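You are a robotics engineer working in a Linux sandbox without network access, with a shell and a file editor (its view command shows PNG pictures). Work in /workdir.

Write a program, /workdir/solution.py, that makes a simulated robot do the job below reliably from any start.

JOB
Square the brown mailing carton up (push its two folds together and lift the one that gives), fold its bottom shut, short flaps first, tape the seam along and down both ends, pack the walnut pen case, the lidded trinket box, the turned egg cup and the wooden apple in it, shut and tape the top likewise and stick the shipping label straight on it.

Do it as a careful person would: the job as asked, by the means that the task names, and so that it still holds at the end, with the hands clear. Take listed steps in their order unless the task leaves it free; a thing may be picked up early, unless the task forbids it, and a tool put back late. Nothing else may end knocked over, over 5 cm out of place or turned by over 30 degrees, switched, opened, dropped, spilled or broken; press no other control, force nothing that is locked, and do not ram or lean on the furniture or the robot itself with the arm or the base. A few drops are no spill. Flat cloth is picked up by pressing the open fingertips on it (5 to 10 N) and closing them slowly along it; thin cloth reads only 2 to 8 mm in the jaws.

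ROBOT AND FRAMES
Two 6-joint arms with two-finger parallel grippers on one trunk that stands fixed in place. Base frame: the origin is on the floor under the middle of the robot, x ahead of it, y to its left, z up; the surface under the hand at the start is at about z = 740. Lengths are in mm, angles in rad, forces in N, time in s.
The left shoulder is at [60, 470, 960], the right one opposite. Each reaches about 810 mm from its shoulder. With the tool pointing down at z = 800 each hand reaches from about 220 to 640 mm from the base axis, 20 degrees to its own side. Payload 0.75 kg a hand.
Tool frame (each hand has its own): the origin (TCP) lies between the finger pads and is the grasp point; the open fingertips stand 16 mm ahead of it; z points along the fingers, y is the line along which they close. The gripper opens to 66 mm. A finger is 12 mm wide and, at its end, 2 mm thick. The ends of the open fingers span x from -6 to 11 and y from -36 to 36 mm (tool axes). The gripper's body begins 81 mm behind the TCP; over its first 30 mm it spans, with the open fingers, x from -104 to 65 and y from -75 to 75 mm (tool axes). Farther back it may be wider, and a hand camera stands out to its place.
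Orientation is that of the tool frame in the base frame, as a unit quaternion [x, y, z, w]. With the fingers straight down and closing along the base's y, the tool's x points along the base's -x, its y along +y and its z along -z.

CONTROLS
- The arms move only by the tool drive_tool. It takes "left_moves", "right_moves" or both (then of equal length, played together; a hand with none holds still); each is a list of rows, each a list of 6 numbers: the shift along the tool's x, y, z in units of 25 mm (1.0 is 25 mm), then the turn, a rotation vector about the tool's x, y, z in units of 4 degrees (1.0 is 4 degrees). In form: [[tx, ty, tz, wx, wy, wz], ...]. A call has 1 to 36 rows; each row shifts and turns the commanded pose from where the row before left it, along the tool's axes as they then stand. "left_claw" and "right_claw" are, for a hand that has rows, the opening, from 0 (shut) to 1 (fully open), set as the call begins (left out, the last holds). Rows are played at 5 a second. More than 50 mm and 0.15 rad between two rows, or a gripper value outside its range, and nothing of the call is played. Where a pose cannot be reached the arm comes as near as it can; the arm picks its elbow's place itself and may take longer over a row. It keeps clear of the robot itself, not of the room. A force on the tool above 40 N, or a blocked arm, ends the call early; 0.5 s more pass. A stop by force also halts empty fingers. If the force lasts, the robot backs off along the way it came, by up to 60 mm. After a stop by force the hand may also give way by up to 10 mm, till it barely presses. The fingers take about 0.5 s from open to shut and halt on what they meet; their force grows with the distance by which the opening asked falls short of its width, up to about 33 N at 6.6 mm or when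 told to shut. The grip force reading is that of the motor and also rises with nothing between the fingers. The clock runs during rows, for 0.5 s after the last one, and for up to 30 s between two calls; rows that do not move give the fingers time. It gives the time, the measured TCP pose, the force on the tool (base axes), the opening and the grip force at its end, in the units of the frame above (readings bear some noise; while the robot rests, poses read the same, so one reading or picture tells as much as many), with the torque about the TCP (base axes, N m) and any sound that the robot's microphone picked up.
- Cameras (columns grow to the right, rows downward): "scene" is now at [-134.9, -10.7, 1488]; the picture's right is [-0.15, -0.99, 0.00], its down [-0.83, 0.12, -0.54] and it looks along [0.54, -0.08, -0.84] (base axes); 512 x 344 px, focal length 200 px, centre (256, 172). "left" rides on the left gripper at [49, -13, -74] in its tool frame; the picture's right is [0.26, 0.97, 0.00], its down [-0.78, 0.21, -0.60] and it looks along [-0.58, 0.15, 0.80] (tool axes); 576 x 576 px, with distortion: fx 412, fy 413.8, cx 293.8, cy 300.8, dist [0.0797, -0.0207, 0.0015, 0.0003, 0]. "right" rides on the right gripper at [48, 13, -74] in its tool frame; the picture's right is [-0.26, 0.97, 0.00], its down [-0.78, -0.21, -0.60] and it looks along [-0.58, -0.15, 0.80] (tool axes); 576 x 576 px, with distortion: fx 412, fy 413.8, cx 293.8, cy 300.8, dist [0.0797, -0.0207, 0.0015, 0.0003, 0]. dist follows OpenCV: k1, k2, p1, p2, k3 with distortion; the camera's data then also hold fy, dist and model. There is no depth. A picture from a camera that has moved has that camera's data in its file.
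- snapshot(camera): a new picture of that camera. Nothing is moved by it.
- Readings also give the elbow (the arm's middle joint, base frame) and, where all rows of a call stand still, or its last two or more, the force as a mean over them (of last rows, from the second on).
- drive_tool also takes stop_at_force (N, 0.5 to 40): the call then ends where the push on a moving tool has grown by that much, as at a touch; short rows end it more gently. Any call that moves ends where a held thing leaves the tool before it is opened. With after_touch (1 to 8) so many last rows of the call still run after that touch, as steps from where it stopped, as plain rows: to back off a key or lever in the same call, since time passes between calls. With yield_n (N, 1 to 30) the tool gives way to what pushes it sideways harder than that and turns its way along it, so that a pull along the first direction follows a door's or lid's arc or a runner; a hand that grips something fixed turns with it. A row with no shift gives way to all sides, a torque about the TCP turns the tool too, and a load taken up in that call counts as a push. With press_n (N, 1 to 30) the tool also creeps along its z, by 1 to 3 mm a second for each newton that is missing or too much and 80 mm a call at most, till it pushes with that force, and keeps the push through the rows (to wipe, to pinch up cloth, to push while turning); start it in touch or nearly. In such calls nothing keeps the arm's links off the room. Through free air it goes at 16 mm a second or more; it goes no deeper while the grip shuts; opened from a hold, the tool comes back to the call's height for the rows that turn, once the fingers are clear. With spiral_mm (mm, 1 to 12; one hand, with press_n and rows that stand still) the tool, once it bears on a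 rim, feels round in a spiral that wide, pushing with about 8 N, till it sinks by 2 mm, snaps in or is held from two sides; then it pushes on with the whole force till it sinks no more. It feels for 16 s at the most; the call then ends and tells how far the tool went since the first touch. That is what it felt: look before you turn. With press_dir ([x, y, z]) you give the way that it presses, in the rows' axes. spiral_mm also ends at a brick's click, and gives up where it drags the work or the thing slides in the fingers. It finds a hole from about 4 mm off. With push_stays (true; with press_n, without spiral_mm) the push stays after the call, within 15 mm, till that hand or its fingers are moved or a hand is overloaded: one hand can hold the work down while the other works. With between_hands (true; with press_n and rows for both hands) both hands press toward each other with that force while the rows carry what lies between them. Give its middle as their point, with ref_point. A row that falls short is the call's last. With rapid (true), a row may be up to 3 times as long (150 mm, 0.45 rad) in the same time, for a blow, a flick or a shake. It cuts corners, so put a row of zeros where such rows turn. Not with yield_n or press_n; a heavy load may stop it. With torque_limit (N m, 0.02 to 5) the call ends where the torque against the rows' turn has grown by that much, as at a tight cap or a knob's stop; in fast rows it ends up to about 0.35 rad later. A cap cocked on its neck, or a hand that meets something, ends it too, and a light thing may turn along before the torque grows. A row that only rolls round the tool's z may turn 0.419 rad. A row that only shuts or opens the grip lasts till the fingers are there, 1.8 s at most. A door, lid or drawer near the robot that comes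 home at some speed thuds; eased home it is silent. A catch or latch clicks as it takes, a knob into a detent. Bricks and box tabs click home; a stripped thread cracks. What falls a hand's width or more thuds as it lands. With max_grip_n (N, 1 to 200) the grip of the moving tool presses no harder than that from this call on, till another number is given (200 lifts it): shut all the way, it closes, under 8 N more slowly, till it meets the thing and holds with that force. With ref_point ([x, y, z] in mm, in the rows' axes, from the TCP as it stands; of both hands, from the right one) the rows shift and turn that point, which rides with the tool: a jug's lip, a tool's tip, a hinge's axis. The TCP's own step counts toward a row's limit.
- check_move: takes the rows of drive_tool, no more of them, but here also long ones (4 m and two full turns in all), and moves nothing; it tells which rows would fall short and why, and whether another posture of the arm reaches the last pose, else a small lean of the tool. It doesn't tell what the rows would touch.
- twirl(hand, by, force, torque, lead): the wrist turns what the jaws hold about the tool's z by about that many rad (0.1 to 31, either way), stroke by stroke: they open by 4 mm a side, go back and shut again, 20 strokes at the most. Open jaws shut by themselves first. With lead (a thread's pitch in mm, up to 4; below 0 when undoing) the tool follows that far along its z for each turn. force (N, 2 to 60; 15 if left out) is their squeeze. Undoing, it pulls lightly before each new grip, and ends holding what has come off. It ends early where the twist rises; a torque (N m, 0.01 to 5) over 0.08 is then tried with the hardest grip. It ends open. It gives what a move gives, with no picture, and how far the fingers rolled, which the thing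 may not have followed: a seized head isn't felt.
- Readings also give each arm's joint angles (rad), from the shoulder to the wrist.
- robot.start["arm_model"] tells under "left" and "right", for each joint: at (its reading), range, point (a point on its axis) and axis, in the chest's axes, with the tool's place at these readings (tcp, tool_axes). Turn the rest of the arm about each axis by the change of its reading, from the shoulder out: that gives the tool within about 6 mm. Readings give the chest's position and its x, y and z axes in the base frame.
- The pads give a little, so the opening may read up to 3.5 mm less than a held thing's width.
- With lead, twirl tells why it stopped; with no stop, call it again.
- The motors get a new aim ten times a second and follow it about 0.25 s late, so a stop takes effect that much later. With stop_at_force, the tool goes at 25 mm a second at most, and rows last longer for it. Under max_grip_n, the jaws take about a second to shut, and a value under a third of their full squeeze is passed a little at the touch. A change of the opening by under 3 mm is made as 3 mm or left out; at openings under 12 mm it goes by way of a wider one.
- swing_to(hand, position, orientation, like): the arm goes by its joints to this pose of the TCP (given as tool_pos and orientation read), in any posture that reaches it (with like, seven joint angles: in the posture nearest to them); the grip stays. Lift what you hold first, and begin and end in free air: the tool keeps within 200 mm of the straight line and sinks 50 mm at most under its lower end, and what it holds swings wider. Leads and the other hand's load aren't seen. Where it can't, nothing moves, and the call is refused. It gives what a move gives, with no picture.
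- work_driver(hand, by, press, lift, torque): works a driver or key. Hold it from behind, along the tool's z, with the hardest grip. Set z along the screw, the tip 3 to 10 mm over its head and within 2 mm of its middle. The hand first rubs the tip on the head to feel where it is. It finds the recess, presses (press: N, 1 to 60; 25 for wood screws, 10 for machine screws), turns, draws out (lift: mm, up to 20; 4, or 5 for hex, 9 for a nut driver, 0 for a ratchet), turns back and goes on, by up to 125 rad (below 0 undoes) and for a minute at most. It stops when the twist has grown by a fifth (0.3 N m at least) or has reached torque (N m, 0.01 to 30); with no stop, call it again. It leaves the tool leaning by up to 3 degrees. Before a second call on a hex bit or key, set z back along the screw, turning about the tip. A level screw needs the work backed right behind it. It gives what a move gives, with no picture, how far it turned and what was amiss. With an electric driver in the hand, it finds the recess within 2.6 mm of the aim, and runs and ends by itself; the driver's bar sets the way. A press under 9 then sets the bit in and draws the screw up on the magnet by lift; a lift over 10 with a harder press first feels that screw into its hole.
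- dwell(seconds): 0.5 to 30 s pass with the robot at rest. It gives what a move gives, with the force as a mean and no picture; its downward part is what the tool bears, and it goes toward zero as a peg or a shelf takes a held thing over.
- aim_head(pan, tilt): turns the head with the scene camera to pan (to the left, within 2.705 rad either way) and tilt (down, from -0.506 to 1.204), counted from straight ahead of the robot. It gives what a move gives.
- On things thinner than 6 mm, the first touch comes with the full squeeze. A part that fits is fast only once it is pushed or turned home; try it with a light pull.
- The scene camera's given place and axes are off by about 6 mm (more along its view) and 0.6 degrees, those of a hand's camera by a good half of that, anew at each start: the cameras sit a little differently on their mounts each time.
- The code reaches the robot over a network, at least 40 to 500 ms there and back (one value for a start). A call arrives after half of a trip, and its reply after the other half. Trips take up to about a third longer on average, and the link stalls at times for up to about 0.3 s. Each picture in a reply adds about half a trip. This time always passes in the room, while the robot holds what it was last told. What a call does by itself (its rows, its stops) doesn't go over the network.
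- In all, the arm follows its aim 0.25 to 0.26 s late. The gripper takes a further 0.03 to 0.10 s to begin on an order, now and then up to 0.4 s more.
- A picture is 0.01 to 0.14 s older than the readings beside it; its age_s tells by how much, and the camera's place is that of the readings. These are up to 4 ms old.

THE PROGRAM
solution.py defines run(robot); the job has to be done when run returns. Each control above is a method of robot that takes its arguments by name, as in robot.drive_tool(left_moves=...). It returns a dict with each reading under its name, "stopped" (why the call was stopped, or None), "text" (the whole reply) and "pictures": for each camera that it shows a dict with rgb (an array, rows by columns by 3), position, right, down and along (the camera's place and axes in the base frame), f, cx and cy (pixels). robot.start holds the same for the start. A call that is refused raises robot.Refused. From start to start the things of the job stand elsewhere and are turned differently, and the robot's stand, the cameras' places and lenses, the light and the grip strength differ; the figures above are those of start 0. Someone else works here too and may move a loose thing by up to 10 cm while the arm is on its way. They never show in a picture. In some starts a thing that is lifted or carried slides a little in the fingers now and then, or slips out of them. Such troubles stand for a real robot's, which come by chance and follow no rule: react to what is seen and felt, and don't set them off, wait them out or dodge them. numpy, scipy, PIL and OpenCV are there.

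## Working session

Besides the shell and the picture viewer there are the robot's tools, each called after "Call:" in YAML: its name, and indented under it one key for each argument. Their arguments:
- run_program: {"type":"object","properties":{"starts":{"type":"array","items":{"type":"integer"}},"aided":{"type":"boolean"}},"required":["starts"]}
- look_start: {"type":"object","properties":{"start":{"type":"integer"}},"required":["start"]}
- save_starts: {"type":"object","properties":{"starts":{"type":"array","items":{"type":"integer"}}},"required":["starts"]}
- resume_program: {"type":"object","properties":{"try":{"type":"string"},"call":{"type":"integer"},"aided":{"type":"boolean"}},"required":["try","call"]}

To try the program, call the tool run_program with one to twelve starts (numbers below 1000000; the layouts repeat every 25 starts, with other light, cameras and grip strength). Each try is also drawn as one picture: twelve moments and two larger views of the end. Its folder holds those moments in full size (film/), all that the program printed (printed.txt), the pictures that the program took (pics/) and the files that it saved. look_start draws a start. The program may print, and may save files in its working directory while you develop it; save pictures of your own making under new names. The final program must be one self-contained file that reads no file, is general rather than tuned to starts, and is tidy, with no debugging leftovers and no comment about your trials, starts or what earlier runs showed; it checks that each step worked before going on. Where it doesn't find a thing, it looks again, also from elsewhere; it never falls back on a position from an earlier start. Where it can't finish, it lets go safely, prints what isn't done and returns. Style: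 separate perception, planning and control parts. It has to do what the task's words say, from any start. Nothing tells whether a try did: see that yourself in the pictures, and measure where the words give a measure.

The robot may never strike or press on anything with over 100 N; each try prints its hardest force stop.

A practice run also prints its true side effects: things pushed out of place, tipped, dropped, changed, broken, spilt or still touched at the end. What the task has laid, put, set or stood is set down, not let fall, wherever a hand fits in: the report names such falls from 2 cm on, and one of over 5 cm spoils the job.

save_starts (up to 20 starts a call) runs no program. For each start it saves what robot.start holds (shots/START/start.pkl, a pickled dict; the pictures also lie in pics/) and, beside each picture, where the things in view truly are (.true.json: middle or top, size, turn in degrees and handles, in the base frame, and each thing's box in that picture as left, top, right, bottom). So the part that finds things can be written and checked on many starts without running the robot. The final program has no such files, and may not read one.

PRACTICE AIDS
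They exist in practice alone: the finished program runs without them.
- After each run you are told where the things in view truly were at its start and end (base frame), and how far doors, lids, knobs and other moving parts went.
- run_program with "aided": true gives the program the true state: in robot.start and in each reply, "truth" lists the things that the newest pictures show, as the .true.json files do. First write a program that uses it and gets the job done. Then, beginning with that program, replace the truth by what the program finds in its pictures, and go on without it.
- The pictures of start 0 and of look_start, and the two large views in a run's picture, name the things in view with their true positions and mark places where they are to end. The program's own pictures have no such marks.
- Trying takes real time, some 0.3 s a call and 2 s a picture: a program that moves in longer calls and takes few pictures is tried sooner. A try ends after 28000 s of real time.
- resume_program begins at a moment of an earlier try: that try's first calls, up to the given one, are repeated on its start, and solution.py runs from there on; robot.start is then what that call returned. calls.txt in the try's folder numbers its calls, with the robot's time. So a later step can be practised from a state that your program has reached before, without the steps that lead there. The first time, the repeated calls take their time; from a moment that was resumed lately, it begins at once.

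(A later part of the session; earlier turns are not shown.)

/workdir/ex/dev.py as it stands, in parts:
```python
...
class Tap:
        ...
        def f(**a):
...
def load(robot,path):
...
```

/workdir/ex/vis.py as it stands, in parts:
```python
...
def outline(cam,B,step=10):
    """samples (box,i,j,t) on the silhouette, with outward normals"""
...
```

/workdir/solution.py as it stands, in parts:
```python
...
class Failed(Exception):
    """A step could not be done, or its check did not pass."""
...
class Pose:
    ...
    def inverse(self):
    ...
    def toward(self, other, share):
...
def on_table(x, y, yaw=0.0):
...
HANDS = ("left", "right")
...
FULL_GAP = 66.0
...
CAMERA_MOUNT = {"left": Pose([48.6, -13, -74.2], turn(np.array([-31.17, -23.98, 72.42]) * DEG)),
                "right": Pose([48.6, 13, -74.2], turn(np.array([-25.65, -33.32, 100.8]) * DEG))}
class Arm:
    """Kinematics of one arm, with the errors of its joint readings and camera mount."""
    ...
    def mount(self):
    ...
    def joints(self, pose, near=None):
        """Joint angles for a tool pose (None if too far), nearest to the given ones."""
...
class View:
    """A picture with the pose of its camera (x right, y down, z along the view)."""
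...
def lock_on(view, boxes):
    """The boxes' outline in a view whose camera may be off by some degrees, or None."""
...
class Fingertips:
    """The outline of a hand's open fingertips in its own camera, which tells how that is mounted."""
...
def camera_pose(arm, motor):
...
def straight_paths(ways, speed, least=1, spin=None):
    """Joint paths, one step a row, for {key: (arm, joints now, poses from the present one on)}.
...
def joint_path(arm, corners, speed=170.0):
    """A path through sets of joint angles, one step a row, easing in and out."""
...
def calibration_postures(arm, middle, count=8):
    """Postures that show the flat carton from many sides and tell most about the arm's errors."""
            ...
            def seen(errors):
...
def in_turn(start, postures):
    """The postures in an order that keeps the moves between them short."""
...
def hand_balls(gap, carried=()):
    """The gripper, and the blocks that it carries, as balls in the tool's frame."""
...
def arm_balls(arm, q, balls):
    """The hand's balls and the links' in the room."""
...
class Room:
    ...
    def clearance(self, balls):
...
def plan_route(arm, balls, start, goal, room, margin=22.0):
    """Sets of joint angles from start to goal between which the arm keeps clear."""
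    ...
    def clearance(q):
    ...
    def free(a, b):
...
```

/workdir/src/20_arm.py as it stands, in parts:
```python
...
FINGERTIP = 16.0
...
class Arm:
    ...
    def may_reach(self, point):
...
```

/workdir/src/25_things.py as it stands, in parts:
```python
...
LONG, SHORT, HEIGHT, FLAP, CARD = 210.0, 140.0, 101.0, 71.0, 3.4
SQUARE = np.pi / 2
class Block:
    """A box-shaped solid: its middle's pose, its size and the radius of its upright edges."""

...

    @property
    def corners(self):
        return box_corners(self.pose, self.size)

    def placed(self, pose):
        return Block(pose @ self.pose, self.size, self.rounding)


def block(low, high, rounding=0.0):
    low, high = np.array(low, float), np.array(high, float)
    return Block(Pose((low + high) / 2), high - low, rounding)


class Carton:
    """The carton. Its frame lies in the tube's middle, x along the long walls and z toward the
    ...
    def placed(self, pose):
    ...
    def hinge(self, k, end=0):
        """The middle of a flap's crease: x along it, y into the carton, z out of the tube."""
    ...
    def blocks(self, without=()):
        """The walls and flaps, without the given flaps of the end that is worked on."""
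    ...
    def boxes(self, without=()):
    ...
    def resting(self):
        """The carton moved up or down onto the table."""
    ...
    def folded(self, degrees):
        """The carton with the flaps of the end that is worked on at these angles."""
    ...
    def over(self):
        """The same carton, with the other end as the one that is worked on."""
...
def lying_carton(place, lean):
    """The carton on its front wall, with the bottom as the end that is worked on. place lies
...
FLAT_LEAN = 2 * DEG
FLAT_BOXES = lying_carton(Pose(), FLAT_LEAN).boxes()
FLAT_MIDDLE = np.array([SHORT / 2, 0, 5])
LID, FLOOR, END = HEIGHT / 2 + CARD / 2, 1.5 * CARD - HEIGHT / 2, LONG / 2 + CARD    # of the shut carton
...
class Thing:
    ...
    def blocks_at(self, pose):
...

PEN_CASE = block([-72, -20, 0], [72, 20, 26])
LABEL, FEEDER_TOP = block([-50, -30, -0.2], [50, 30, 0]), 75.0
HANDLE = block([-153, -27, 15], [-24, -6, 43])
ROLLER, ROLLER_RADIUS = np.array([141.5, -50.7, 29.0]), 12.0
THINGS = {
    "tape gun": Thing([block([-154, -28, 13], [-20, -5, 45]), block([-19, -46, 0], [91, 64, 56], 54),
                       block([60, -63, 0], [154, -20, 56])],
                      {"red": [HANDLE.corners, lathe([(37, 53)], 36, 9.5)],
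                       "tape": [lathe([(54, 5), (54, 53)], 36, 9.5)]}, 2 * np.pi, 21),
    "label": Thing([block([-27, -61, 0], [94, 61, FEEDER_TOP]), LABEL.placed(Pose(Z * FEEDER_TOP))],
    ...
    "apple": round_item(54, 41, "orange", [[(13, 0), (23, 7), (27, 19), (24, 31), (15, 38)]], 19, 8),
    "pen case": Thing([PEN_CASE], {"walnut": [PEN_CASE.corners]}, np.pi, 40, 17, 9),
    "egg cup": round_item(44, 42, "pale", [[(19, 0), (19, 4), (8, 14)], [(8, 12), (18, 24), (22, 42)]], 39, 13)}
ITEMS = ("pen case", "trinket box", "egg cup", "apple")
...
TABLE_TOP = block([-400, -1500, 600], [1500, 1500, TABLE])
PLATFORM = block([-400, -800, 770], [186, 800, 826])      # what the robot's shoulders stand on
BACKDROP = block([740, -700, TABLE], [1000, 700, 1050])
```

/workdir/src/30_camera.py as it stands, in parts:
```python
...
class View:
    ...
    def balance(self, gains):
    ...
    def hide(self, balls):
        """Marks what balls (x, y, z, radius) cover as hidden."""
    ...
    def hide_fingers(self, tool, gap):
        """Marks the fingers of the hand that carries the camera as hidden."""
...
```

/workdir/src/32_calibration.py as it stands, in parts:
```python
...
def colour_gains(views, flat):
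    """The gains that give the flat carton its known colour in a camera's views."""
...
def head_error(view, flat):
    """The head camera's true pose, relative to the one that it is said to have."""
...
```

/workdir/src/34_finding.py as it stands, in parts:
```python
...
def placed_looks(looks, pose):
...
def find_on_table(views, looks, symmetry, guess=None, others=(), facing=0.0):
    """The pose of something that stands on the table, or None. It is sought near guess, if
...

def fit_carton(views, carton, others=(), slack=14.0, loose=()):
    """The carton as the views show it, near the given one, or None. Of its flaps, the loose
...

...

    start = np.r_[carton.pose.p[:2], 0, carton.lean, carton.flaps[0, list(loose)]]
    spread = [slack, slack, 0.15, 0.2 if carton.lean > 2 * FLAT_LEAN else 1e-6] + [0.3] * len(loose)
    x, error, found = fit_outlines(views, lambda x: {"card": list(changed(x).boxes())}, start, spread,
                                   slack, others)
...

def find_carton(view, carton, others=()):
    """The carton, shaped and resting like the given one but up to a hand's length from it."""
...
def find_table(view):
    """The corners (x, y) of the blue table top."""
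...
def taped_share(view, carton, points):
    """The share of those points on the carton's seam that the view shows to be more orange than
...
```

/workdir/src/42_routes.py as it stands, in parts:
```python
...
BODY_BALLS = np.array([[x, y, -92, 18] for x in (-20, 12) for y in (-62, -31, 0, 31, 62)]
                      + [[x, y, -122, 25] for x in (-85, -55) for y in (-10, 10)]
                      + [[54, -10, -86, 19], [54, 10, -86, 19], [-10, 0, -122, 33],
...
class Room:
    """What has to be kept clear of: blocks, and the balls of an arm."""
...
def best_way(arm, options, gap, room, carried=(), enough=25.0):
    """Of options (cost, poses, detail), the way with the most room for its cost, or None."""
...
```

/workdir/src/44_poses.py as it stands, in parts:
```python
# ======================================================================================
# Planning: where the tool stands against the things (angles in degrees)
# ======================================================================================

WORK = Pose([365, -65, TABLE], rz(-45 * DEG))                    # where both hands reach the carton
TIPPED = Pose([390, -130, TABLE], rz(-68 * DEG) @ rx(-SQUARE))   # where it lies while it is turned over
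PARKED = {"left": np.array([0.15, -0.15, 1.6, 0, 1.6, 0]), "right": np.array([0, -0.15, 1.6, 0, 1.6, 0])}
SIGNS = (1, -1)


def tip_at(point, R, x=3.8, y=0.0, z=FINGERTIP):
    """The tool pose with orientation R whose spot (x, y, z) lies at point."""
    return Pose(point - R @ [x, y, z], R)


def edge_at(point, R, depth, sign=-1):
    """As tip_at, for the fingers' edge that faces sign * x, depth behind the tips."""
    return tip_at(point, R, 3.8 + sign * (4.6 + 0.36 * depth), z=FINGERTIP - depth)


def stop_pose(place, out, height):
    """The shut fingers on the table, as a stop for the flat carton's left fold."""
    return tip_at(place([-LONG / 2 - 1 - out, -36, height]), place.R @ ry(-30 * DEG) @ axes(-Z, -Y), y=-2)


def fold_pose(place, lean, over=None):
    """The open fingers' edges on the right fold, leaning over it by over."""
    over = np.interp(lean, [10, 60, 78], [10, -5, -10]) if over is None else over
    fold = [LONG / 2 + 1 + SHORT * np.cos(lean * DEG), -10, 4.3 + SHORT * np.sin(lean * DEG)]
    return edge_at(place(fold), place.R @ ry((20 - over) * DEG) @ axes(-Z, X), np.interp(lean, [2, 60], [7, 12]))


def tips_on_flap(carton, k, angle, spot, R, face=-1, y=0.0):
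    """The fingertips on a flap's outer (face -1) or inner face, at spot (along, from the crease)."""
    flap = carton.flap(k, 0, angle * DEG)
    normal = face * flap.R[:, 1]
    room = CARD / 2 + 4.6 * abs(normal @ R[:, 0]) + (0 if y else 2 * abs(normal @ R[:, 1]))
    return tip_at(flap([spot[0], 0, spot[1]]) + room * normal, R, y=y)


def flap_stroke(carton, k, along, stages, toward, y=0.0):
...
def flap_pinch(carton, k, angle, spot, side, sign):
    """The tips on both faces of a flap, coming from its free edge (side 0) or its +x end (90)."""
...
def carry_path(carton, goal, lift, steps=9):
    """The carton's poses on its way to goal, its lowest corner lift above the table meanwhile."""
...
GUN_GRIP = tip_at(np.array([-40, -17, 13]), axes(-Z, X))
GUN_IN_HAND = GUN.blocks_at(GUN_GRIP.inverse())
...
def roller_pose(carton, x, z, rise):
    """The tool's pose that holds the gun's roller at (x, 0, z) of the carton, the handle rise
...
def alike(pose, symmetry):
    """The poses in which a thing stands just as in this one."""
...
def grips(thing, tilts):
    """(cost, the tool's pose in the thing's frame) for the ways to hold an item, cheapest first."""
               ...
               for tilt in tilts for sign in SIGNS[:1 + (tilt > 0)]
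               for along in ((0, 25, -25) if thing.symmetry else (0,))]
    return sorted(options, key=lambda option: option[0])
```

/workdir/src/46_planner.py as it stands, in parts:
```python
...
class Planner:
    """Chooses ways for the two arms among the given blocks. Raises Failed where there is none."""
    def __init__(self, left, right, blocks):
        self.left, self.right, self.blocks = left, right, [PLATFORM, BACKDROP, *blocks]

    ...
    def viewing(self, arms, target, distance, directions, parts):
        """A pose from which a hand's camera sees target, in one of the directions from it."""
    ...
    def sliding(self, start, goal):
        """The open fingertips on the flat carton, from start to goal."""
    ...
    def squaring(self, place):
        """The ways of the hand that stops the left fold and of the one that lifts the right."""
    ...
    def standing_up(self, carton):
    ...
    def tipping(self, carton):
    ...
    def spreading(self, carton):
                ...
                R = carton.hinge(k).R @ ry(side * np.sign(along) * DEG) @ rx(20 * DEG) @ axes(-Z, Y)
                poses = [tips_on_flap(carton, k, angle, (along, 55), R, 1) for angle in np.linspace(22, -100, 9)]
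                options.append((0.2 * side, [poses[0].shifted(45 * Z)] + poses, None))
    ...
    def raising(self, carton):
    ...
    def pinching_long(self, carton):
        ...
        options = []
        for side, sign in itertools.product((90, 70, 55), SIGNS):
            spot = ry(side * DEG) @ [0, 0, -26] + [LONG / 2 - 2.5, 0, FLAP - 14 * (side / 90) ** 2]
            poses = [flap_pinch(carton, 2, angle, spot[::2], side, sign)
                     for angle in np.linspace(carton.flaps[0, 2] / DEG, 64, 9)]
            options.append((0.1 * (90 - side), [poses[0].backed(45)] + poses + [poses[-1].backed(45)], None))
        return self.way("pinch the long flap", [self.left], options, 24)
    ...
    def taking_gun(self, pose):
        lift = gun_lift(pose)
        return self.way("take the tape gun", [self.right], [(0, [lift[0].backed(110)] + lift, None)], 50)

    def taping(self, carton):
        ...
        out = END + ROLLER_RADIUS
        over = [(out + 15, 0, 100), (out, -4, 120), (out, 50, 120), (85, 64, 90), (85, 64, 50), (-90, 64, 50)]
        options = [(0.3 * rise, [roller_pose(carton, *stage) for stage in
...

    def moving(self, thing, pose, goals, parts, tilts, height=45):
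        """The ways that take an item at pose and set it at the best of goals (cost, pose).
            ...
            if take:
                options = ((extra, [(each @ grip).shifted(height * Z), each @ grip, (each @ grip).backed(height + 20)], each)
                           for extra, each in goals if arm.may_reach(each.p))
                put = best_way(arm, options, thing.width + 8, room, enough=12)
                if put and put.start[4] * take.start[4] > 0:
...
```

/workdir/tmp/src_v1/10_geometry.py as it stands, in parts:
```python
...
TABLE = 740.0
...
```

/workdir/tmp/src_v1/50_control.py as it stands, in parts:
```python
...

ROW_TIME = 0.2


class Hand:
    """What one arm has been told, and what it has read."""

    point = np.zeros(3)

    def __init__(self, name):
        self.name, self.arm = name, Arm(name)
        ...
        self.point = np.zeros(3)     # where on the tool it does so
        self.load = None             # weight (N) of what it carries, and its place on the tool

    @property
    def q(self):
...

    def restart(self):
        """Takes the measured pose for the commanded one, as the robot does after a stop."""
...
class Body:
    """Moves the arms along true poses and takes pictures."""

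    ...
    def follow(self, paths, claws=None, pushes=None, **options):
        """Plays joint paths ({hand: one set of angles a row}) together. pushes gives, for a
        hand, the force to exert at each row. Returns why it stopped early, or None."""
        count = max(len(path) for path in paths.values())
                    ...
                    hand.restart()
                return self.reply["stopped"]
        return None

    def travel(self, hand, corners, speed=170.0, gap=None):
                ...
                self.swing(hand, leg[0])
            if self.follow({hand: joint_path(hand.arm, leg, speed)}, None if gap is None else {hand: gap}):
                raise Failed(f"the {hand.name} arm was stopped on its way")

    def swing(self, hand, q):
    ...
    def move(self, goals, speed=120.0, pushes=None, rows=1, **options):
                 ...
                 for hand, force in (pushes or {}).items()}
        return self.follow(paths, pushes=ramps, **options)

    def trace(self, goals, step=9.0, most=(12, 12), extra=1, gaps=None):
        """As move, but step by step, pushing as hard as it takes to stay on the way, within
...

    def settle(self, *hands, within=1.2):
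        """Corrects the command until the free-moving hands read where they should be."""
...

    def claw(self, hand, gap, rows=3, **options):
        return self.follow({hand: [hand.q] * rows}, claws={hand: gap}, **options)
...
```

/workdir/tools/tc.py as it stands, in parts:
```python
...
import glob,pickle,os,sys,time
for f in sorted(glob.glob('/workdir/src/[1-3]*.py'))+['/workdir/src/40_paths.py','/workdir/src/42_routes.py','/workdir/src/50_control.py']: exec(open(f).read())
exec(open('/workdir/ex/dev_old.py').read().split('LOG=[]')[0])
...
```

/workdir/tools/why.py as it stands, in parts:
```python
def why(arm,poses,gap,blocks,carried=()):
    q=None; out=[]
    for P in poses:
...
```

```bash
cd /workdir
sed -i 's/for x in (-85, -55) for y/for x in (-81, -53) for y/' src/42_routes.py
sed -i 's/def why(arm,poses,gap,blocks,carried=()):/def why(arm,poses,gap,blocks,carried=(),q=None):/; s/    q=None; out=\[\]/    out=[]/' tools/why.py
cat > tmp/t.py <<'E'
exec(open('/workdir/tools/slots.py').read().split('for fl in')[0]); exec(open('/workdir/tools/why.py').read())
c=Carton(WORK).resting(); out=END+12
print('tape'); why(R,[roller_pose(c,*s) for s in [(out + 15, 0, 100), (out, -4, 120), (out, 50, 120), (85, 64, 90), (85, 64, 70),(85, 64, 50), (-90, 64, 50)]],21,P.blocks,GUN_IN_HAND,np.array([0,0,2,0,-.6,0]))
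c2=c.folded(90).placed(TIPPED).resting().over(); goal=c2.placed(WORK).resting(); path=carry_path(c2,goal,45)
for sign in (-1,):
    grip = c2.placed(Pose()).hinge(2) @ Pose([0, 0, -3], axes(-Z, sign * X)); first=path[0]@grip; across = unit(np.cross(Z, first.R[:, 2])); print('stand',sign); why(R,[first.backed(back).turned(across * dip * DEG, first.backed(back)(FINGERTIP * Z)) for back, dip in ((105, 30), (50, 18))]+[p@grip for p in path]+[(goal.pose @ grip).backed(100)],56,P.blocks)
E
python3 tmp/t.py
```

```text
tape
q[ 0.4  0.2  2.2 -0.6 -0.8  0.6] sp180 blk1 ball50 167 low97
q[ 0.3  0.3  2.1 -0.6 -1.   0.9] sp175 blk1 ball37 153 low89
q[ 0.3  0.2  2.1 -0.7 -0.8  1.1] sp171 blk1 ball50 154 low143
q[ 0.6 -0.   2.1 -0.3 -0.5  0.3] sp179 blk1 ball52 218 low162
q[ 0.8 -0.1  2.2  0.1 -0.5 -0.4] sp180 blk0 ball59 221 low165
q[ 1.   0.   2.2  0.4 -0.6 -1.1] sp180 blk0 ball27 211 low167
q[ 1.5  0.3  1.8  1.  -0.8 -1.6] sp148 blk0 ball58 127 low167
stand -1
q[ 1.4  0.1  2.6 -1.8  0.9  1. ] sp104 blk0 ball5 37 low127
q[ 1.3  0.3  2.5 -2.1  1.1  1.3] sp117 blk0 ball22 16 low102
q[ 1.2  0.6  2.4 -2.3  1.4  1.4] sp130 blk0 ball36 19 low65
q[ 1.2  0.4  2.4 -2.3  1.3  1.3] sp137 blk0 ball22 61 low110
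q[ 1.1  0.2  2.4 -2.2  1.   1.1] sp148 blk0 ball22 88 low148
q[ 1.1  0.1  2.2 -2.   0.7  0.7] sp173 blk0 ball22 118 low181
q[ 1.   0.1  2.1 -1.5  0.5  0.1] sp172 blk0 ball22 146 low208
q[ 1.   0.2  1.9 -0.8  0.5 -0.6] sp152 blk0 ball22 169 low227
q[ 1.   0.3  1.6 -0.4  0.7 -1. ] sp129 blk0 ball22 187 low237
q[ 0.9  0.5  1.4 -0.2  0.9 -1.3] sp104 blk0 ball37 197 low240
q[ 0.9  0.7  1.1 -0.1  1.2 -1.4] sp74 blk0 ball37 180 low234
q[ 0.9  0.9  0.6 -0.   1.6 -1.4] sp29 blk0 ball37 151 low212
q[ 0.9  1.   0.7 -0.   1.4 -1.4] sp39 blk0 ball37 148 low167
q[ 0.9  1.   0.3 -0.   1.8 -1.4] sp-6 blk0 ball37 142 low228
```

```bash
cd /workdir && sed -i 's/(85, 64, 90), (85, 64, 50), (-90, 64, 50)\]/(85, 64, 90), (85, 64, 70), (85, 64, 50),\n                (-90, 64, 50)]/; s/np.linspace(22, -100, 9)/np.linspace(22, -122, 9)/' src/46_planner.py && sed -i 's/((0, 25, -25) if/((0, 25, -25) if/' src/44_poses.py && python3 - <<'E'
p='/workdir/src/25_things.py'; s=open(p).read()
s=s.replace("np.pi, 40, 17, 9)","np.pi, 40, 19, 8)")
open(p,'w').write(s)
E
cat > tmp/t.py <<'E'
exec(open('/workdir/tools/slots.py').read().split('for fl in')[0]); exec(open('/workdir/tools/why.py').read())
def r(f,*a):
    try:
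        w=f(*a); w=w if isinstance(w,(list,tuple)) else [w]; return '/'.join('%d%s'%(x.room,'n'*bool(x.start[4]<0))+('c%d'%x.cost if x.cost>1 else '') for x in w)
    except Failed: return 'X'
for x,y,yaw in ((365,-80,-45),(380,-85,-45),(390,-95,-45),(380,-100,-45),(380,-85,-52),(380,-85,-38)):
    WORK=Pose([x,y,TABLE],rz(yaw*DEG)); o=[]
    for fl in (0,90):
        c=Carton(WORK,flaps=[[0]*4,[fl*DEG]*4]).resting()
        o+=[n[:6]+' '+r(getattr(P,n),c) for n in 'folding_short pinching_long pushing_long pressing_long holding_shut holding_aside taping'.split()]
        if not fl: o+=['tip '+r(P.tipping,c.folded(90)),'stand '+r(P.standing_up,c.folded(90).placed(TIPPED).resting().over()),'\n   ']
    o+=['spread '+r(P.spreading,c)]; c=c.folded(np.array([-68,0,-68,0])); o+=['raise '+r(P.raising,c)]
    print(x,y,yaw,*o)
    if yaw!=-45 or y!=-85: continue
    parts=c.blocks()
    for n,s in {"pen case":(0,-9,0),"trinket box":(0,43,0),"egg cup":(36,-9,26),"apple":(-34,-9,26)}.items():
        th=THINGS[n]; g=c.pose@Pose(np.array(s)+Z*FLOOR)
        for arm in (L,R):
            out=[]
            for cost,grip in grips(th,(0,8,14,20,28)):
                w=best_way(arm,[(0,[(e@grip).shifted(130*Z),e@grip,(e@grip).backed(150)],e) for e in alike(g,th.symmetry)],th.width+8,Room(P.blocks+parts),enough=12)
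                if w: out.append((round(np.arctan2(-grip.R[0,2],-grip.R[2,2])/DEG),round(w.room),round((w.detail.yaw-c.pose.yaw)/DEG)))
            print(' ',n,arm.name,out)
        parts=parts+th.blocks_at(g)
E
python3 tmp/t.py
```

```text
365 -80 -45 foldin 14/7 pinchi 34 pushin 38 pressi 28 holdin 60 holdin 57 taping 46nc6 tip 21n/27 stand 16 
    foldin 14c5/7 pinchi 0c3 pushin 41 pressi 50 holdin 60 holdin 60 taping 18nc10 spread 31/32 raise 25c4/25nc4
380 -85 -45 foldin 14/7 pinchi 43 pushin 31 pressi 4 holdin 53 holdin 43 taping 46nc6 tip 26n/27 stand 13 
    foldin 14c5/7 pinchi 0 pushin 33 pressi 36 holdin 60 holdin 58 taping 23nc10 spread 31c2/38 raise 25c4/25nc4
  pen case left []
  pen case right [(8, 0, 180), (0, 2, 0)]
  trinket box left []
  trinket box right [(8, 1, -90), (14, 6, -90), (-14, 2, 90), (20, 12, -90), (28, 6, -90)]
  egg cup left []
  egg cup right [(0, 4, 180), (8, 11, 150), (-8, 13, -30), (14, 14, 150), (-14, 15, -45), (20, 15, 150), (-20, 5, -30), (28, 13, 165)]
  apple left []
  apple right [(0, 3, 225), (8, 2, 45), (-8, 4, 210), (14, 3, 30), (-14, 7, 210), (20, 6, 30), (-20, 1, 210), (28, 4, 30)]
390 -95 -45 foldin 14/7 pinchi 48 pushin 60 pressi X holdin 39 holdin 24 taping 46nc6 tip 28n/27 stand 15 
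    foldin 14c5/7 pinchi 3n pushin 26 pressi 13 holdin 60 holdin 43 taping 23nc10 spread 31c2/32 raise 25c4/25nc4
380 -100 -45 foldin 14/7 pinchi 43 pushin 27 pressi X holdin 39 holdin 30 taping 46nc6 tip 26n/27 stand 16 
    foldin 14c5/7 pinchi 0 pushin 29 pressi 16 holdin 60 holdin 48 taping 23nc10 spread 31c2/36 raise 25c4/25nc4
380 -85 -52 foldin 14/7 pinchi 54n pushin 59 pressi X holdin 56 holdin 6 taping 46nc6 tip 32n/27 stand 16 
    foldin 14c5/7 pinchi 3n pushin 56 pressi 17 holdin 60 holdin 33 taping 23nc10 spread 31c2/36 raise 23c4/19nc4
380 -85 -38 foldin 14/7c5 pinchi 32 pushin 60 pressi 13 holdin 47 holdin 60 taping 46nc6 tip 21n/27 stand 13 
    foldin 14c5/7c5 pinchi 0c3 pushin 25 pressi 39 holdin 60 holdin 60 taping 20nc10 spread 32/31c2 raise 25c4/25nc4
```

```bash
cd /workdir && sed -i 's/WORK = Pose(\[365, -65, TABLE\]/WORK = Pose([365, -80, TABLE]/' src/44_poses.py && cat > tmp/t.py <<'E'
exec(open('/workdir/tools/slots.py').read().split('for fl in')[0]); exec(open('/workdir/tools/why.py').read())
carton=Carton(WORK,flaps=[[-8*DEG,0,-8*DEG,0],[SQUARE]*4]).resting()
for side in (90,70,55,40):
  for sign in SIGNS:
    spot = ry(side * DEG) @ [0, 0, -26] + [LONG / 2 - 2.5, 0, FLAP - 14 * (side / 90) ** 2]
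    poses = [flap_pinch(carton, 2, angle, spot[::2], side, sign) for angle in np.linspace(-8, 64, 3)]
    print(side,sign,spot); why(L,[poses[0].backed(45)] + poses + [poses[-1].backed(45)],24,P.blocks)
c=carton.folded(np.array([-68,0,-68,0])); th=THINGS['pen case']; g=c.pose@Pose([0,-9,FLOOR])
why(R,[g@gr for _,gr in grips(th,(0,8))],48,c.blocks())
E
python3 tmp/t.py | awk 'NR<=18 || NR>48'
```

```text
90 1 [76.5  0.  57. ]
q[ 1.1  0.5  2.3 -2.8  1.3  0.1] sp52 blk0 ball29 11 low49
q[ 1.1  0.6  2.2 -2.8  1.2  0. ] sp45 blk0 ball36 35 low49
q[ 1.2  0.6  2.1 -2.7  1.2 -0.6] sp65 blk0 ball36 24 low48
q[ 1.2  0.7  2.1 -2.7  1.3 -1.3] sp77 blk0 ball36 0 low44
q[ 1.3  0.7  2.2 -2.6  1.4 -1.2] sp87 blk0 ball27 -11 low44
90 -1 [76.5  0.  57. ]
q[ 1.1  0.5  2.3 -2.8  1.3 -3.1] sp-8 blk0 ball36 37 low89
q[ 1.1  0.6  2.2 -2.8  1.2 -3.1] sp-13 blk0 ball36 42 low89
q[ 1.2  0.6  2.1 -2.7  1.2  2.5] sp68 blk0 ball36 30 low85
q[ 1.2  0.7  2.1 -2.6  1.2  1.9] sp81 blk0 ball36 3 low50
q[ 1.3  0.7  2.2 -2.6  1.3  1.9] sp91 blk0 ball18 -21 low50
70 1 [78.1  0.  53.6]
q[ 1.1  0.3  2.3 -2.8  0.7 -0. ] sp53 blk0 ball29 37 low112
q[ 1.   0.4  2.2 -2.8  0.7 -0. ] sp46 blk0 ball29 44 low97
q[ 1.2  0.5  2.1 -2.3  0.8 -1. ] sp149 blk0 ball29 33 low92
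q[ 1.4  0.7  1.9 -2.1  1.1 -1.6] sp109 blk0 ball27 5 low59
q[ 1.5  0.6  2.  -2.   1.2 -1.6] sp121 blk0 ball22 -20 low66
q[ 0.9  0.7  1.5 -0.   1.  -1.4] sp101 blk10 ball28 -5 low101
q[ 0.9  0.7  1.5  0.2  0.9 -1.6] sp102 blk1 ball27 0 low93
q[ 1.   0.7  1.4 -0.2  1.  -1.3] sp98 blk10 ball28 -22 low104
q[ 0.9  0.7  1.5 -0.   0.9 -1.5] sp103 blk1 ball22 2 low101
q[ 1.   0.7  1.5 -0.   1.  -1.4] sp99 blk10 ball28 -24 low101
q[ 0.8  0.7  1.5  0.2  0.9 -1.7] sp103 blk4 ball32 -2 low93
q[ 0.9  0.7  1.5  0.2  0.9 -1.5] sp101 blk10 ball28 -11 low93
q[ 0.9  0.7  1.5 -0.2  1.  -1.3] sp100 blk1 ball22 -2 low104
q[ 1.   0.7  1.4 -0.2  1.  -1.2] sp95 blk10 ball30 -19 low104
```

```bash
cd /workdir && python3 - <<'E'
p='src/46_planner.py'; s=open(p).read()
s=s.replace('''                     for angle in np.linspace(carton.flaps[0, 2] / DEG, 64, 9)]
''','''                     for angle in [*np.linspace(carton.flaps[0, 2] / DEG, 62, 9), 40]]
''').replace("itertools.product((90, 70, 55), SIGNS)","itertools.product((90, 70, 100), SIGNS)").replace("(0.1 * (90 - side), [poses[0]","(0.15 * abs(90 - side), [poses[0]")
open(p,'w').write(s)
E
cat > tmp/t.py <<'E'
exec(open('/workdir/tools/slots.py').read().split('for fl in')[0]); exec(open('/workdir/tools/why.py').read())
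def r(f,*a):
    try:
        w=f(*a); w=w if isinstance(w,(list,tuple)) else [w]; return '/'.join('%d%s'%(x.room,'n'*bool(x.start[4]<0))+('c%.1f'%x.cost if x.cost>1 else '') for x in w)
    except Failed: return 'X'
for x,y,yaw in ((365,-80,-45),(375,-75,-45),(365,-70,-50),(370,-70,-53),(365,-60,-55)):
    WORK=Pose([x,y,TABLE],rz(yaw*DEG)); o=[]
    for fl in (0,90):
        c=Carton(WORK,flaps=[[0]*4,[fl*DEG]*4]).resting()
        o+=[n[:6]+' '+r(getattr(P,n),c) for n in 'folding_short pinching_long pushing_long pressing_long holding_shut holding_aside taping'.split()]
        if not fl: o+=['tip '+r(P.tipping,c.folded(90)),'stand '+r(P.standing_up,c.folded(90).placed(TIPPED).resting().over()),'\n   ']
    o+=['spread '+r(P.spreading,c)]; c=c.folded(np.array([-68,0,-68,0])); o+=['raise '+r(P.raising,c)]
    print(x,y,yaw,*o)
E
python3 tmp/t.py
```

```text
365 -80 -45 foldin 14/7 pinchi 45 pushin 38 pressi 28 holdin 60 holdin 57 taping 46nc6.0 tip 21n/27 stand 16 
    foldin 14c5.0/7 pinchi 6c3.0 pushin 41 pressi 50 holdin 60 holdin 60 taping 18nc10.8 spread 31/32 raise 25c4.5/25nc4.5
375 -75 -45 foldin 14/7 pinchi 48 pushin 35 pressi 27 holdin 60 holdin 53 taping 46nc6.0 tip 24n/27 stand 1 
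    foldin 14c5.0/7 pinchi 15c3.0 pushin 37 pressi 48 holdin 60 holdin 60 taping 23nc10.8 spread 27/37 raise 25c4.5/25nc4.5
365 -70 -50 foldin 14/7 pinchi 60n pushin 60 pressi 36 holdin 60 holdin 48 taping 46nc6.0 tip 26n/27 stand 11 
    foldin 14c5.0/7 pinchi 14c3.0 pushin 57 pressi 54 holdin 60 holdin 60 taping 23nc10.8 spread 27/28 raise 25c4.5/19c4.5
370 -70 -53 foldin 14/7 pinchi 60n pushin 60 pressi 15 holdin 60 holdin 32 taping 46nc6.0 tip 29n/27 stand 4 
    foldin 11c5.0/7 pinchi 20nc3.0 pushin 60 pressi 38 holdin 60 holdin 50 taping 23nc10.8 spread 31c2.0/30 raise 25c4.5/9n
365 -60 -55 foldin X pinchi 60n pushin 60 pressi 20 holdin 60 holdin 37 taping 46nc6.0 tip 29n/30n stand X 
    foldin X pinchi 19nc3.0 pushin 60 pressi 41 holdin 60 holdin 53 taping 23nc10.8 spread 31c2.0/25 raise 25c4.5/9n
```

```bash
cd /workdir && python3 - <<'E'
p='src/44_poses.py'; s=open(p).read()
s=s.replace("WORK = Pose([365, -80, TABLE], rz(-45 * DEG)) ","WORK = Pose([366, -75, TABLE], rz(-48 * DEG)) ").replace('"right": np.array([0, -0.15','"right": np.array([-0.1, -0.15')
s=s.replace('''SIGNS = (1, -1)
''','''SIGNS = (1, -1)

# The places in the carton, from its floor's middle. The gripper only fits in near the middle,
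# so the last two items stand on the pen case.
SLOTS = {"pen case": (0, -9, 0), "trinket box": (0, 43, 0), "egg cup": (36, -9, 26), "apple": (-34, -9, 26)}
''')
open(p,'w').write(s)

p='src/25_things.py'; s=open(p).read()
s=s.replace('''    def placed(self, pose):
        return Block(''','''    @property
    def skin(self):
        """Points all round its sides, as balls without a radius."""
        half = self.size / 2
        angles = np.linspace(0, 2 * np.pi, 13)[:-1]
        core = np.array([[x, y] for x in np.linspace(-1, 1, 7) for y in np.linspace(-1, 1, 7)
                         if max(abs(x), abs(y)) == 1]) * (half[:2] - self.rounding)
        ring = self.rounding * np.column_stack([np.cos(angles), np.sin(angles)])
        rim = np.unique(np.round((core[:, None] + ring).reshape(-1, 2)), axis=0)
        points = self.pose([[x, y, z] for x, y in rim for z in np.linspace(-half[2], half[2], 4)])
        return np.column_stack([points, np.zeros(len(points))])

    def placed(self, pose):
        return Block(''')
s=s.replace('''
PEN_CASE =''','''
def blocks_of(things, without=()):
    """The blocks of things ({name: pose})."""
    return [part for name, pose in things.items() if name not in without for part in THINGS[name].blocks_at(pose)]


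PEN_CASE =''')
s=s.replace('''BACKDROP = block([740, -700, TABLE], [1000, 700, 1050])
''','''

def backdrop(things):
    """The room behind the farthest of the things, where the board with the instructions stands."""
    front = max([560.0] + [part.corners[:, 0].max() for part in blocks_of(things)]) + 45
    return block([front, -900, TABLE], [1100, 900, 1050])
''')
open(p,'w').write(s)

p='src/46_planner.py'; s=open(p).read()
s=s.replace("[PLATFORM, BACKDROP, *blocks]","list(blocks)")
s=s.replace('''    def moving(self, thing, pose, goals, parts, tilts, height=45):''','''    def moving(self, thing, pose, goals, parts, tilts, rise=20):''')
s=s.replace('''                options = ((extra, [(each @ grip).shifted(height * Z), each @ grip, (each @ grip).backed(height + 20)], each)
                           for extra, each in goals if arm.may_reach(each.p))
''','''                options = ((extra, [(each @ grip).shifted(35 * Z).backed(rise), (each @ grip).shifted(35 * Z),
                                    each @ grip, (each @ grip).backed(rise + 45)], each)
                           for extra, each in goals if arm.may_reach(each.p))
''')
s+='''# ======================================================================================
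# Planning: the use of the table
# ======================================================================================


def later_ways(planner):
    """The ways and the carton's blocks for all that is done to it once it stands."""
    open_down = Carton(WORK).resting()
    open_up = open_down.folded(90).over().placed(WORK).resting()
    tipped = open_down.folded(90).placed(TIPPED).resting()
    ways = [*planner.tipping(open_down.folded(90)), planner.standing_up(tipped.over()),
            *planner.spreading(open_up), *planner.raising(open_up.folded(np.array([-68, 0, -68, 0]))),
            *planner.folding_short(open_up), planner.pinching_long(open_up), planner.taping(open_up)]
    return ways, open_down.blocks() + tipped.blocks() + open_up.folded(np.array([-110, 0, -110, 0])).blocks()


def early_ways(planner, start, place):
    """The same for sliding the flat carton from start to place, squaring it and standing it up."""
    slid = place @ Pose([-30, 0, 0])
    ways = [*planner.squaring(place), planner.standing_up(lying_carton(slid, SQUARE))]
    cartons = [lying_carton(each, lean * DEG) for each, lean in ((place, 45), (place, 90), (slid, 115), (slid, 145))]
    if place is not start:
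        ways.append(planner.sliding(start, place))
        cartons += [lying_carton(start.toward(place, share), FLAT_LEAN) for share in (0.5, 1)]
    return ways, [part for carton in cartons for part in carton.blocks()]


def swept_room(ways, blocks):
    """The room that ways and blocks take up as low down as things stand."""
    balls = np.concatenate([each for way in ways for each in way.balls])
    return Room(blocks, balls[balls[:, 2] - balls[:, 3] < TABLE + 90])


def intrudes(room, name, pose, margin=12.0):
    return room.clearance(np.concatenate([part.skin for part in THINGS[name].blocks_at(pose)])) < margin


def plan_workplace(left, right, fixtures, things, start):
    """Where the flat carton, now at start, is best squared up, and the room to be kept free."""
    places = sorted([(10 + 0.04 * np.hypot(x - start.p[0], y - start.p[1]), on_table(x, y, start.yaw))
                     for x in range(350, 441, 15) for y in range(-230, -20, 20)], key=lambda each: each[0])
    best, least = None, np.inf
    for fixed, extra in ((("label", "tape gun"), 0), (("label",), 30)):
        planner = Planner(left, right, fixtures + blocks_of({name: things[name] for name in fixed}))
        later = None
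        for cost, place in [(0, start)] + places:
            if extra + cost >= least:
                break
            try:
                ways, blocks = early_ways(planner, start, place)
                later = later or later_ways(planner)
            except Failed:
                continue
            if not any(intrudes(Room(blocks), name, things[name]) for name in fixed):
                room = swept_room(ways + later[0], blocks + later[1])
                loose = [name for name in things if name not in fixed and intrudes(room, name, things[name])]
                cost += extra + 3 * len(loose) + 2 * max(0, 16 - min(way.room for way in ways))
                if cost < least:
                    best, least = (place, room, loose), cost
    if best is None:
        raise Failed("there is no place to square the carton up")
    return best


def free_spots(name, pose, table, taken, keep_free=None):
    """(cost, pose) for the places on the table where a thing, now at pose, could stand. Cheap are
    those that the right arm reaches with ease, since it does the packing."""
    thing, shoulder, spots = THINGS[name], Arm("right").shoulder, []
    corners = np.concatenate([part.corners for part in thing.blocks]) @ pose.R.T
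    for x, y in itertools.product(range(230, 660, 20), range(-800, 400, 20)):
        if all(cv2.pointPolygonTest(table, (float(x + a), float(y + b)), True) > 4 for a, b, _ in corners[::2]):
            stretch = np.hypot(x - shoulder[0], y - shoulder[1]) - (560 if thing.symmetry else 620)
            spots.append((np.clip(0.08 * stretch, 0, 9) + 0.006 * np.hypot(x - pose.p[0], y - pose.p[1]),
                          on_table(x, y, pose.yaw)))
    skin = np.concatenate([part.skin for part in thing.blocks])[::4, :3]
    rooms = [(Room(taken), 24)] + ([(keep_free, 20)] if keep_free else [])
    return [(cost, spot) for cost, spot in sorted(spots, key=lambda each: each[0])
            if all(room.clearance(np.c_[spot(skin) + Z * 22, np.zeros(len(skin))]) > margin for room, margin in rooms)]


'''
open(p,'w').write(s)

p='src/50_control.py'; s=open(p).read()
s=s.replace("ROW_TIME = 0.2\n\n\n","\n").replace("==\n\n\nclass Hand","==\n\n\nclass Hand").replace("    point = np.zeros(3)\n\n","")
s=s.replace('''        self.load = None             # weight (N) of what it carries, and its place on the tool
''','''        self.load = None             # weight (N) of what it carries, and its place on the tool
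        self.held = None             # the name of the thing that it holds, and its pose on the tool
''')
s=s.replace('''    def restart(self):''','''    @property
    def carried(self):
        return THINGS[self.held[0]].blocks_at(self.held[1]) if self.held else []

    @property
    def balls(self):
        return arm_balls(self.arm, self.motor + self.arm.offsets, hand_balls(self.gap, self.carried))

    def restart(self):''')
s=s.replace('''    """Moves the arms along true poses and takes pictures."""''','''    """Moves the arms along true poses. Raises Failed where the robot stops them."""''')
s=s.replace("hand, the force to exert at each row. Returns why it stopped early, or None.","hand, the force to exert at each row.")
s=s.replace('''                return self.reply["stopped"]
        return None
''','''                raise Failed(f"the move was stopped ({self.reply['stopped']})")
''')
s=s.replace('''            if self.follow({hand: joint_path(hand.arm, leg, speed)}, None if gap is None else {hand: gap}):
                raise Failed(f"the {hand.name} arm was stopped on its way")
''','''            self.follow({hand: joint_path(hand.arm, leg, speed)}, None if gap is None else {hand: gap})
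''')
s=s.replace("        return self.follow(paths, pushes=ramps, **options)","        self.follow(paths, pushes=ramps, **options)")
a=s.index('    def trace('); b=s.index('    def settle(')
s=s[:a]+'''    def press(self, pushes, rows=3):
        """Changes the forces that hands exert ({hand: force}) where they stand."""
        self.move({hand: hand.aim for hand in pushes}, pushes=pushes, rows=rows)

    def trace(self, goals, step=9.0, most=(12, 12), extra=1, gaps=None, press=None):
        """As move, but step by step, pushing as hard as it takes to stay on the way, within
        most (sideways and upright, N), and with the force press if that is given. extra more
        steps are spent at the end. gaps gives a hand's openings along the way."""
        ways = {hand: (hand.arm, hand.q, [hand.aim] + (way if isinstance(way, list) else [way]))
                for hand, way in goals.items()}
        paths = straight_paths(ways, step / (2 * ROW_TIME), spin=0.06)
        count = len(next(iter(paths.values())))
        for k in range(0, count + 2 * extra, 2):
            for hand in goals:
                hand.lean_in(*most, press)
            claws = {hand: np.interp((k + 2) / count, np.linspace(0, 1, len(each)), each)
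                     for hand, each in (gaps or {}).items()}
            self.follow({hand: path[k:k + 2] or path[-1:] for hand, path in paths.items()}, claws)

'''+s[b:]
a=s.index('    def claw(')
s=s[:a]+'''    def claw(self, gap, *hands):
        self.follow({hand: [hand.q] * 4 for hand in hands}, dict.fromkeys(hands, gap))

    def wait(self, seconds):
        self.take(self.robot.dwell(seconds=seconds))

    def aim_head(self, pan, tilt):
        self.take(self.robot.aim_head(pan=pan, tilt=tilt))


class Eyes:
    """Takes pictures, corrected for what is known of each camera, with the robot masked out."""

    def __init__(self, body):
        self.body, self.gains, self.head_error = body, {}, Pose()

    def view(self, hand=None):
        """A view from a hand's camera, or from the head's."""
        name = hand.name if hand else "scene"
        picture = self.body.robot.snapshot(camera=name)["pictures"][name]
        view = View(picture, hand and hand.name, hand and hand.motor.copy(), self.gains.get(name, 1.0))
        if hand:
            motor = hand.arm.joints(view.pose @ CAMERA_MOUNT[name].inverse(), hand.motor)
            if motor is not None and np.max(np.abs(motor - hand.motor)) < 0.03:
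                view.motor = motor
            view.pose = camera_pose(hand.arm, view.motor)
            view.hide_fingers(view.pose @ hand.arm.mount.inverse(), hand.gap)
        else:
            view.pose = view.pose @ self.head_error
        for other in self.body.hands.values():
            if other is not hand:
                view.hide(other.balls)
        return view


'''
open(p,'w').write(s)
E
cat > src/60_cell.py <<'E'
# ======================================================================================
# The job: keeping track of the scene and getting about in it
# ======================================================================================


class Cell:
    """The robot, and what it knows of the table and the things on it."""

    def __init__(self, robot):
        self.body = Body(robot)
        self.eyes = Eyes(self.body)
        self.left, self.right = self.body.left, self.body.right
        self.fixtures, self.table = [PLATFORM], None
        self.things, self.packed, self.carton = {}, {}, None     # packed: poses in the carton's frame

    def planner(self, without=()):
        return Planner(self.left.arm, self.right.arm, self.fixtures + blocks_of(self.things, without))

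    def carton_blocks(self, carton=None):
        """The carton's blocks, and those of what is in it."""
        carton = carton or self.carton
        if carton is None:
            return []
        return carton.blocks() + [part.placed(carton.pose) for part in blocks_of(self.packed)]

    # ---- getting about

    def other(self, hand):
        return self.left if hand is self.right else self.right

    def go(self, hand, q, gap=None):
        """Takes a hand to joint angles q, clear of everything, and opens it to gap."""
        room = Room([TABLE_TOP] + self.fixtures + blocks_of(self.things) + self.carton_blocks(),
                    self.other(hand).balls)
        balls = hand_balls(hand.gap if gap is None else gap, hand.carried)
        upright = hand.held[1].R[:, 2] if hand.held and hand.held[0] in ITEMS else None
        self.body.travel(hand, plan_route(hand.arm, balls, hand.q, q, room, upright), gap=gap)

    def begin(self, way):
        """Takes a hand to the start of its way, and returns that hand."""
        hand = self.body.hands[way.arm.name]
        self.go(hand, way.start, None if hand.held else way.gap)
        return hand

    def alone(self, way):
        """As begin, with the other hand out of the way."""
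        self.park(self.other(self.body.hands[way.arm.name]))
        return self.begin(way)

    def park(self, *hands):
        for hand in hands or (self.left, self.right):
            if np.abs(hand.q - PARKED[hand.name]).max() > 0.2:
                self.go(hand, PARKED[hand.name])

    # ---- seeing

    def calibrate(self):
        """Finds the flat carton and measures the cameras and the arms against it."""
        body, eyes, arms = self.body, self.eyes, {name: hand.arm for name, hand in self.body.hands.items()}
        body.follow({hand: joint_path(hand.arm, [hand.q, PARKED[name]]) for name, hand in body.hands.items()},
                    dict.fromkeys(body.hands.values(), FULL_GAP))
        for pan, tilt in ((-0.25, 0.9), (-0.6, 0.9), (0.2, 0.9)):
            body.aim_head(pan, tilt)
            flat = find_on_table([eyes.view()], {"card": list(FLAT_BOXES)}, np.pi, facing=-SQUARE)
            if flat:
                break
        else:
            raise Failed("the flat carton isn't to be seen")
        outlines, fingertips = [], []
        for name, hand in body.hands.items():
            views = []
            for q in in_turn(hand.q, calibration_postures(hand.arm, flat(FLAT_MIDDLE))):
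                body.travel(hand, [hand.q, q])
                views.append(eyes.view(hand))
            body.travel(hand, [hand.q, PARKED[name]])
            eyes.gains[name] = colour_gains(views, flat)
            for view in views:
                view.balance(eyes.gains[name])
            outlines += filter(None, [lock_on(view, flat(FLAT_BOXES)) for view in views])
            fingertips.append(Fingertips(views))
        if min(sum(outline.view.hand == name for outline in outlines) for name in HANDS) < 4:
            raise Failed("the hands' cameras don't show the flat carton well")
        flat, misses = calibrate(arms, outlines, fingertips, flat)
        if max(misses[:len(outlines)]) > 2.5:
            raise Failed("the pictures of the flat carton don't agree")
        body.aim_head(-0.25, 0.9)
        eyes.head_error = Pose()
        head = eyes.view()
        eyes.gains["scene"] = colour_gains([head], flat)
        head.balance(eyes.gains["scene"])
        eyes.head_error = head_error(head, flat)
        self.carton, self.table = lying_carton(flat, FLAT_LEAN), find_table(head)

    def solids(self, without=()):
        """What may hide a thing or be taken for it: the carton and the other things."""
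        carton = [] if self.carton is None or "carton" in without else list(self.carton.boxes())
        return carton + [points for name, pose in self.things.items() if name not in without
                         for solids in placed_looks(THINGS[name].looks, pose).values() for points in solids]

    def sight(self, name, view, anywhere=False):
        """Notes where the view shows a thing, near its known place or anywhere. False if nowhere."""
        thing = THINGS[name]
        pose = find_on_table([view], thing.looks, thing.symmetry, None if anywhere else self.things[name],
                             self.solids([name]))
        if pose:
            self.things[name] = pose
        return bool(pose)

    def seek(self, names):
        """Finds things with the head's camera, and failing that with those of the hands."""
        head = self.eyes.view()
        missing = [name for name in names if not (name in self.things and self.sight(name, head))]
        if missing:
            self.park()
            head = self.eyes.view()
            missing = [name for name in missing if not self.sight(name, head, True)]
        for x, y in ((420, 130), (600, 0), (600, -250), (400, -550), (330, -200)):
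            if missing:
                hand = self.alone(self.planner().viewing([self.left.arm, self.right.arm], on_table(x, y).p, 380,
                                                         [Z - 0.4 * X, Z - X], self.carton_blocks()))
                view = self.eyes.view(hand)
                missing = [name for name in missing if not self.sight(name, view, True)]
        if missing:
            raise Failed(f"the {missing[0]} isn't to be seen")

    def look_closely(self, name, hand):
        """Notes where a hand's camera shows a thing that it is about to take."""
        if not self.sight(name, self.eyes.view(hand)):
            self.park(hand)
            self.seek([name])
            raise Failed(f"the {name} isn't where it was")

    def track(self, *hands, flaps=(), expected=None):
        """Notes where the head's and the given hands' cameras show the carton, and the angles of
        the given flaps. It is looked for as expected, or else as it was last seen."""
        views, others = [self.eyes.view(hand) for hand in (None, *hands)], self.solids(["carton"])
        guess = expected or self.carton
        carton = fit_carton(views, guess, others, flaps)
        if carton is None:
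            guess = find_carton(views[0], guess, others)
            carton = guess and fit_carton(views, guess, others, flaps)
        if carton is None:
            raise Failed("the carton isn't as it should be")
        self.carton = carton
        return carton


E
cat > src/62_handling.py <<'E'
# ======================================================================================
# The job: handling the loose things
# ======================================================================================

UPRIGHT_GRIPS, ALL_GRIPS = (0, 8, 14, 20, 28), (0, 10, 20, 30, 40, 50)


def grip_on(cell, hand, name, pose):
    """Shuts a hand on a thing that stands at pose, and checks by the fingers' gap that it has it."""
    cell.body.claw(0, hand)
    if not -7 < hand.gap - THINGS[name].width < 4:
        raise Failed(f"the fingers missed the {name}")
    hand.held = (name, hand.aim.inverse() @ pose)
    del cell.things[name]


def let_go(cell, hand, gap):
    """Opens a hand and returns the pose in which it leaves the thing that it held."""
    name, pose = hand.held[0], hand.aim @ hand.held[1]
    if hand.gap < THINGS[name].width - 12:
        raise Failed(f"the {name} has slipped out")
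    cell.body.claw(gap, hand)
    hand.held = hand.load = None
    return pose


def move_item(cell, name, goals, tilts, rise=20):
    """Sets an item at the best of goals(), which gives (cost, pose) pairs, and returns its pose
    there. None if no hand can do that."""
    body = cell.body

    def plan():
        carton = cell.carton
        if carton.flaps[0, 0] < -45 * DEG:    # spread flaps give way
            carton = carton.folded(np.array([-82, 0, -82, 0]))
        options = goals()
        return options and cell.planner([name]).moving(THINGS[name], cell.things[name], options,
                                                       cell.carton_blocks(carton), tilts, rise)

    ways = plan()
    if ways:
        hand = cell.alone(ways[0])
        cell.look_closely(name, hand)
        ways = plan()
    if not ways:
        return None
    take, put = ways
    hand = cell.alone(take)
    body.move({hand: take[1].backed(45)})
    body.settle(hand)
    body.move({hand: take[1]}, 50)
    body.settle(hand)
    grip_on(cell, hand, name, take.detail)
    body.move({hand: take[2]}, 80)
    cell.begin(put)
    body.move({hand: put[1]}, 80)
    body.settle(hand)
    body.move({hand: put[2].shifted(0.5 * Z)}, 30)
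    cell.things[name] = put.detail
    let_go(cell, hand, put.gap)
    body.move({hand: put[3]}, 80)
    return put.detail


def rake(cell, name):
    """Draws an item that is too far to be gripped nearer."""
    body = cell.body
    for look in (True, False):
        way = cell.planner([name]).raking(THINGS[name], cell.things[name], cell.carton_blocks())
        hand = cell.alone(way)
        if look:
            cell.look_closely(name, hand)
    body.move({hand: way[1]}, 50)
    body.settle(hand)
    body.trace({hand: way[2]}, 14, (6, 6))
    body.move({hand: way[3]}, 60, pushes={hand: 0 * Z})
    cell.things[name] = way.detail
    cell.park(hand)
    cell.seek([name])


def spots_for(cell, name, keep_free=None):
    return free_spots(name, cell.things[name], cell.table,
                      blocks_of(cell.things, [name]) + cell.carton_blocks(), keep_free)


def pack(cell, name):
    """Puts an item in its place in the carton, by way of a handier place if need be."""
    def slot():
        return [(0, cell.carton.pose @ Pose(np.add(SLOTS[name], FLOOR * Z)))]

    def handier():
        now = np.linalg.norm(cell.things[name].p - cell.right.arm.shoulder)
        return [(cost, spot) for cost, spot in spots_for(cell, name)
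                if np.linalg.norm(spot.p - cell.right.arm.shoulder) < max(now - 25, 560)
                and np.linalg.norm(spot.p - cell.things[name].p) > 30]

    for _ in range(5):
        cell.park()
        cell.track()
        cell.seek([name])
        pose = move_item(cell, name, slot, UPRIGHT_GRIPS, 100)
        if pose:
            cell.packed[name] = cell.carton.pose.inverse() @ cell.things.pop(name)
            return
        if not move_item(cell, name, handier, ALL_GRIPS):
            if not THINGS[name].symmetry:
                break
            rake(cell, name)
    raise Failed(f"the {name} can't be brought to the carton")


def take_gun(cell):
    """Lifts the tape gun with the right hand, and returns the pose in which it lay."""
    body, hand = cell.body, cell.right
    cell.sight("tape gun", cell.eyes.view())
    cell.begin(cell.planner(["tape gun"]).taking_gun(cell.things["tape gun"]))
    cell.look_closely("tape gun", hand)
    pose = cell.things["tape gun"]
    way = cell.planner(["tape gun"]).taking_gun(pose)
    body.move({hand: [way[0], way[1].backed(35)]})
    body.settle(hand)
    body.move({hand: way[1]}, 40)
    body.settle(hand)
    grip_on(cell, hand, "tape gun", pose)
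    hand.load = (5.0, hand.held[1]([25, 0, 29]))
    body.move({hand: way[2:]}, 60)
    return pose


def lay_gun(cell, pose):
    body, hand = cell.body, cell.right
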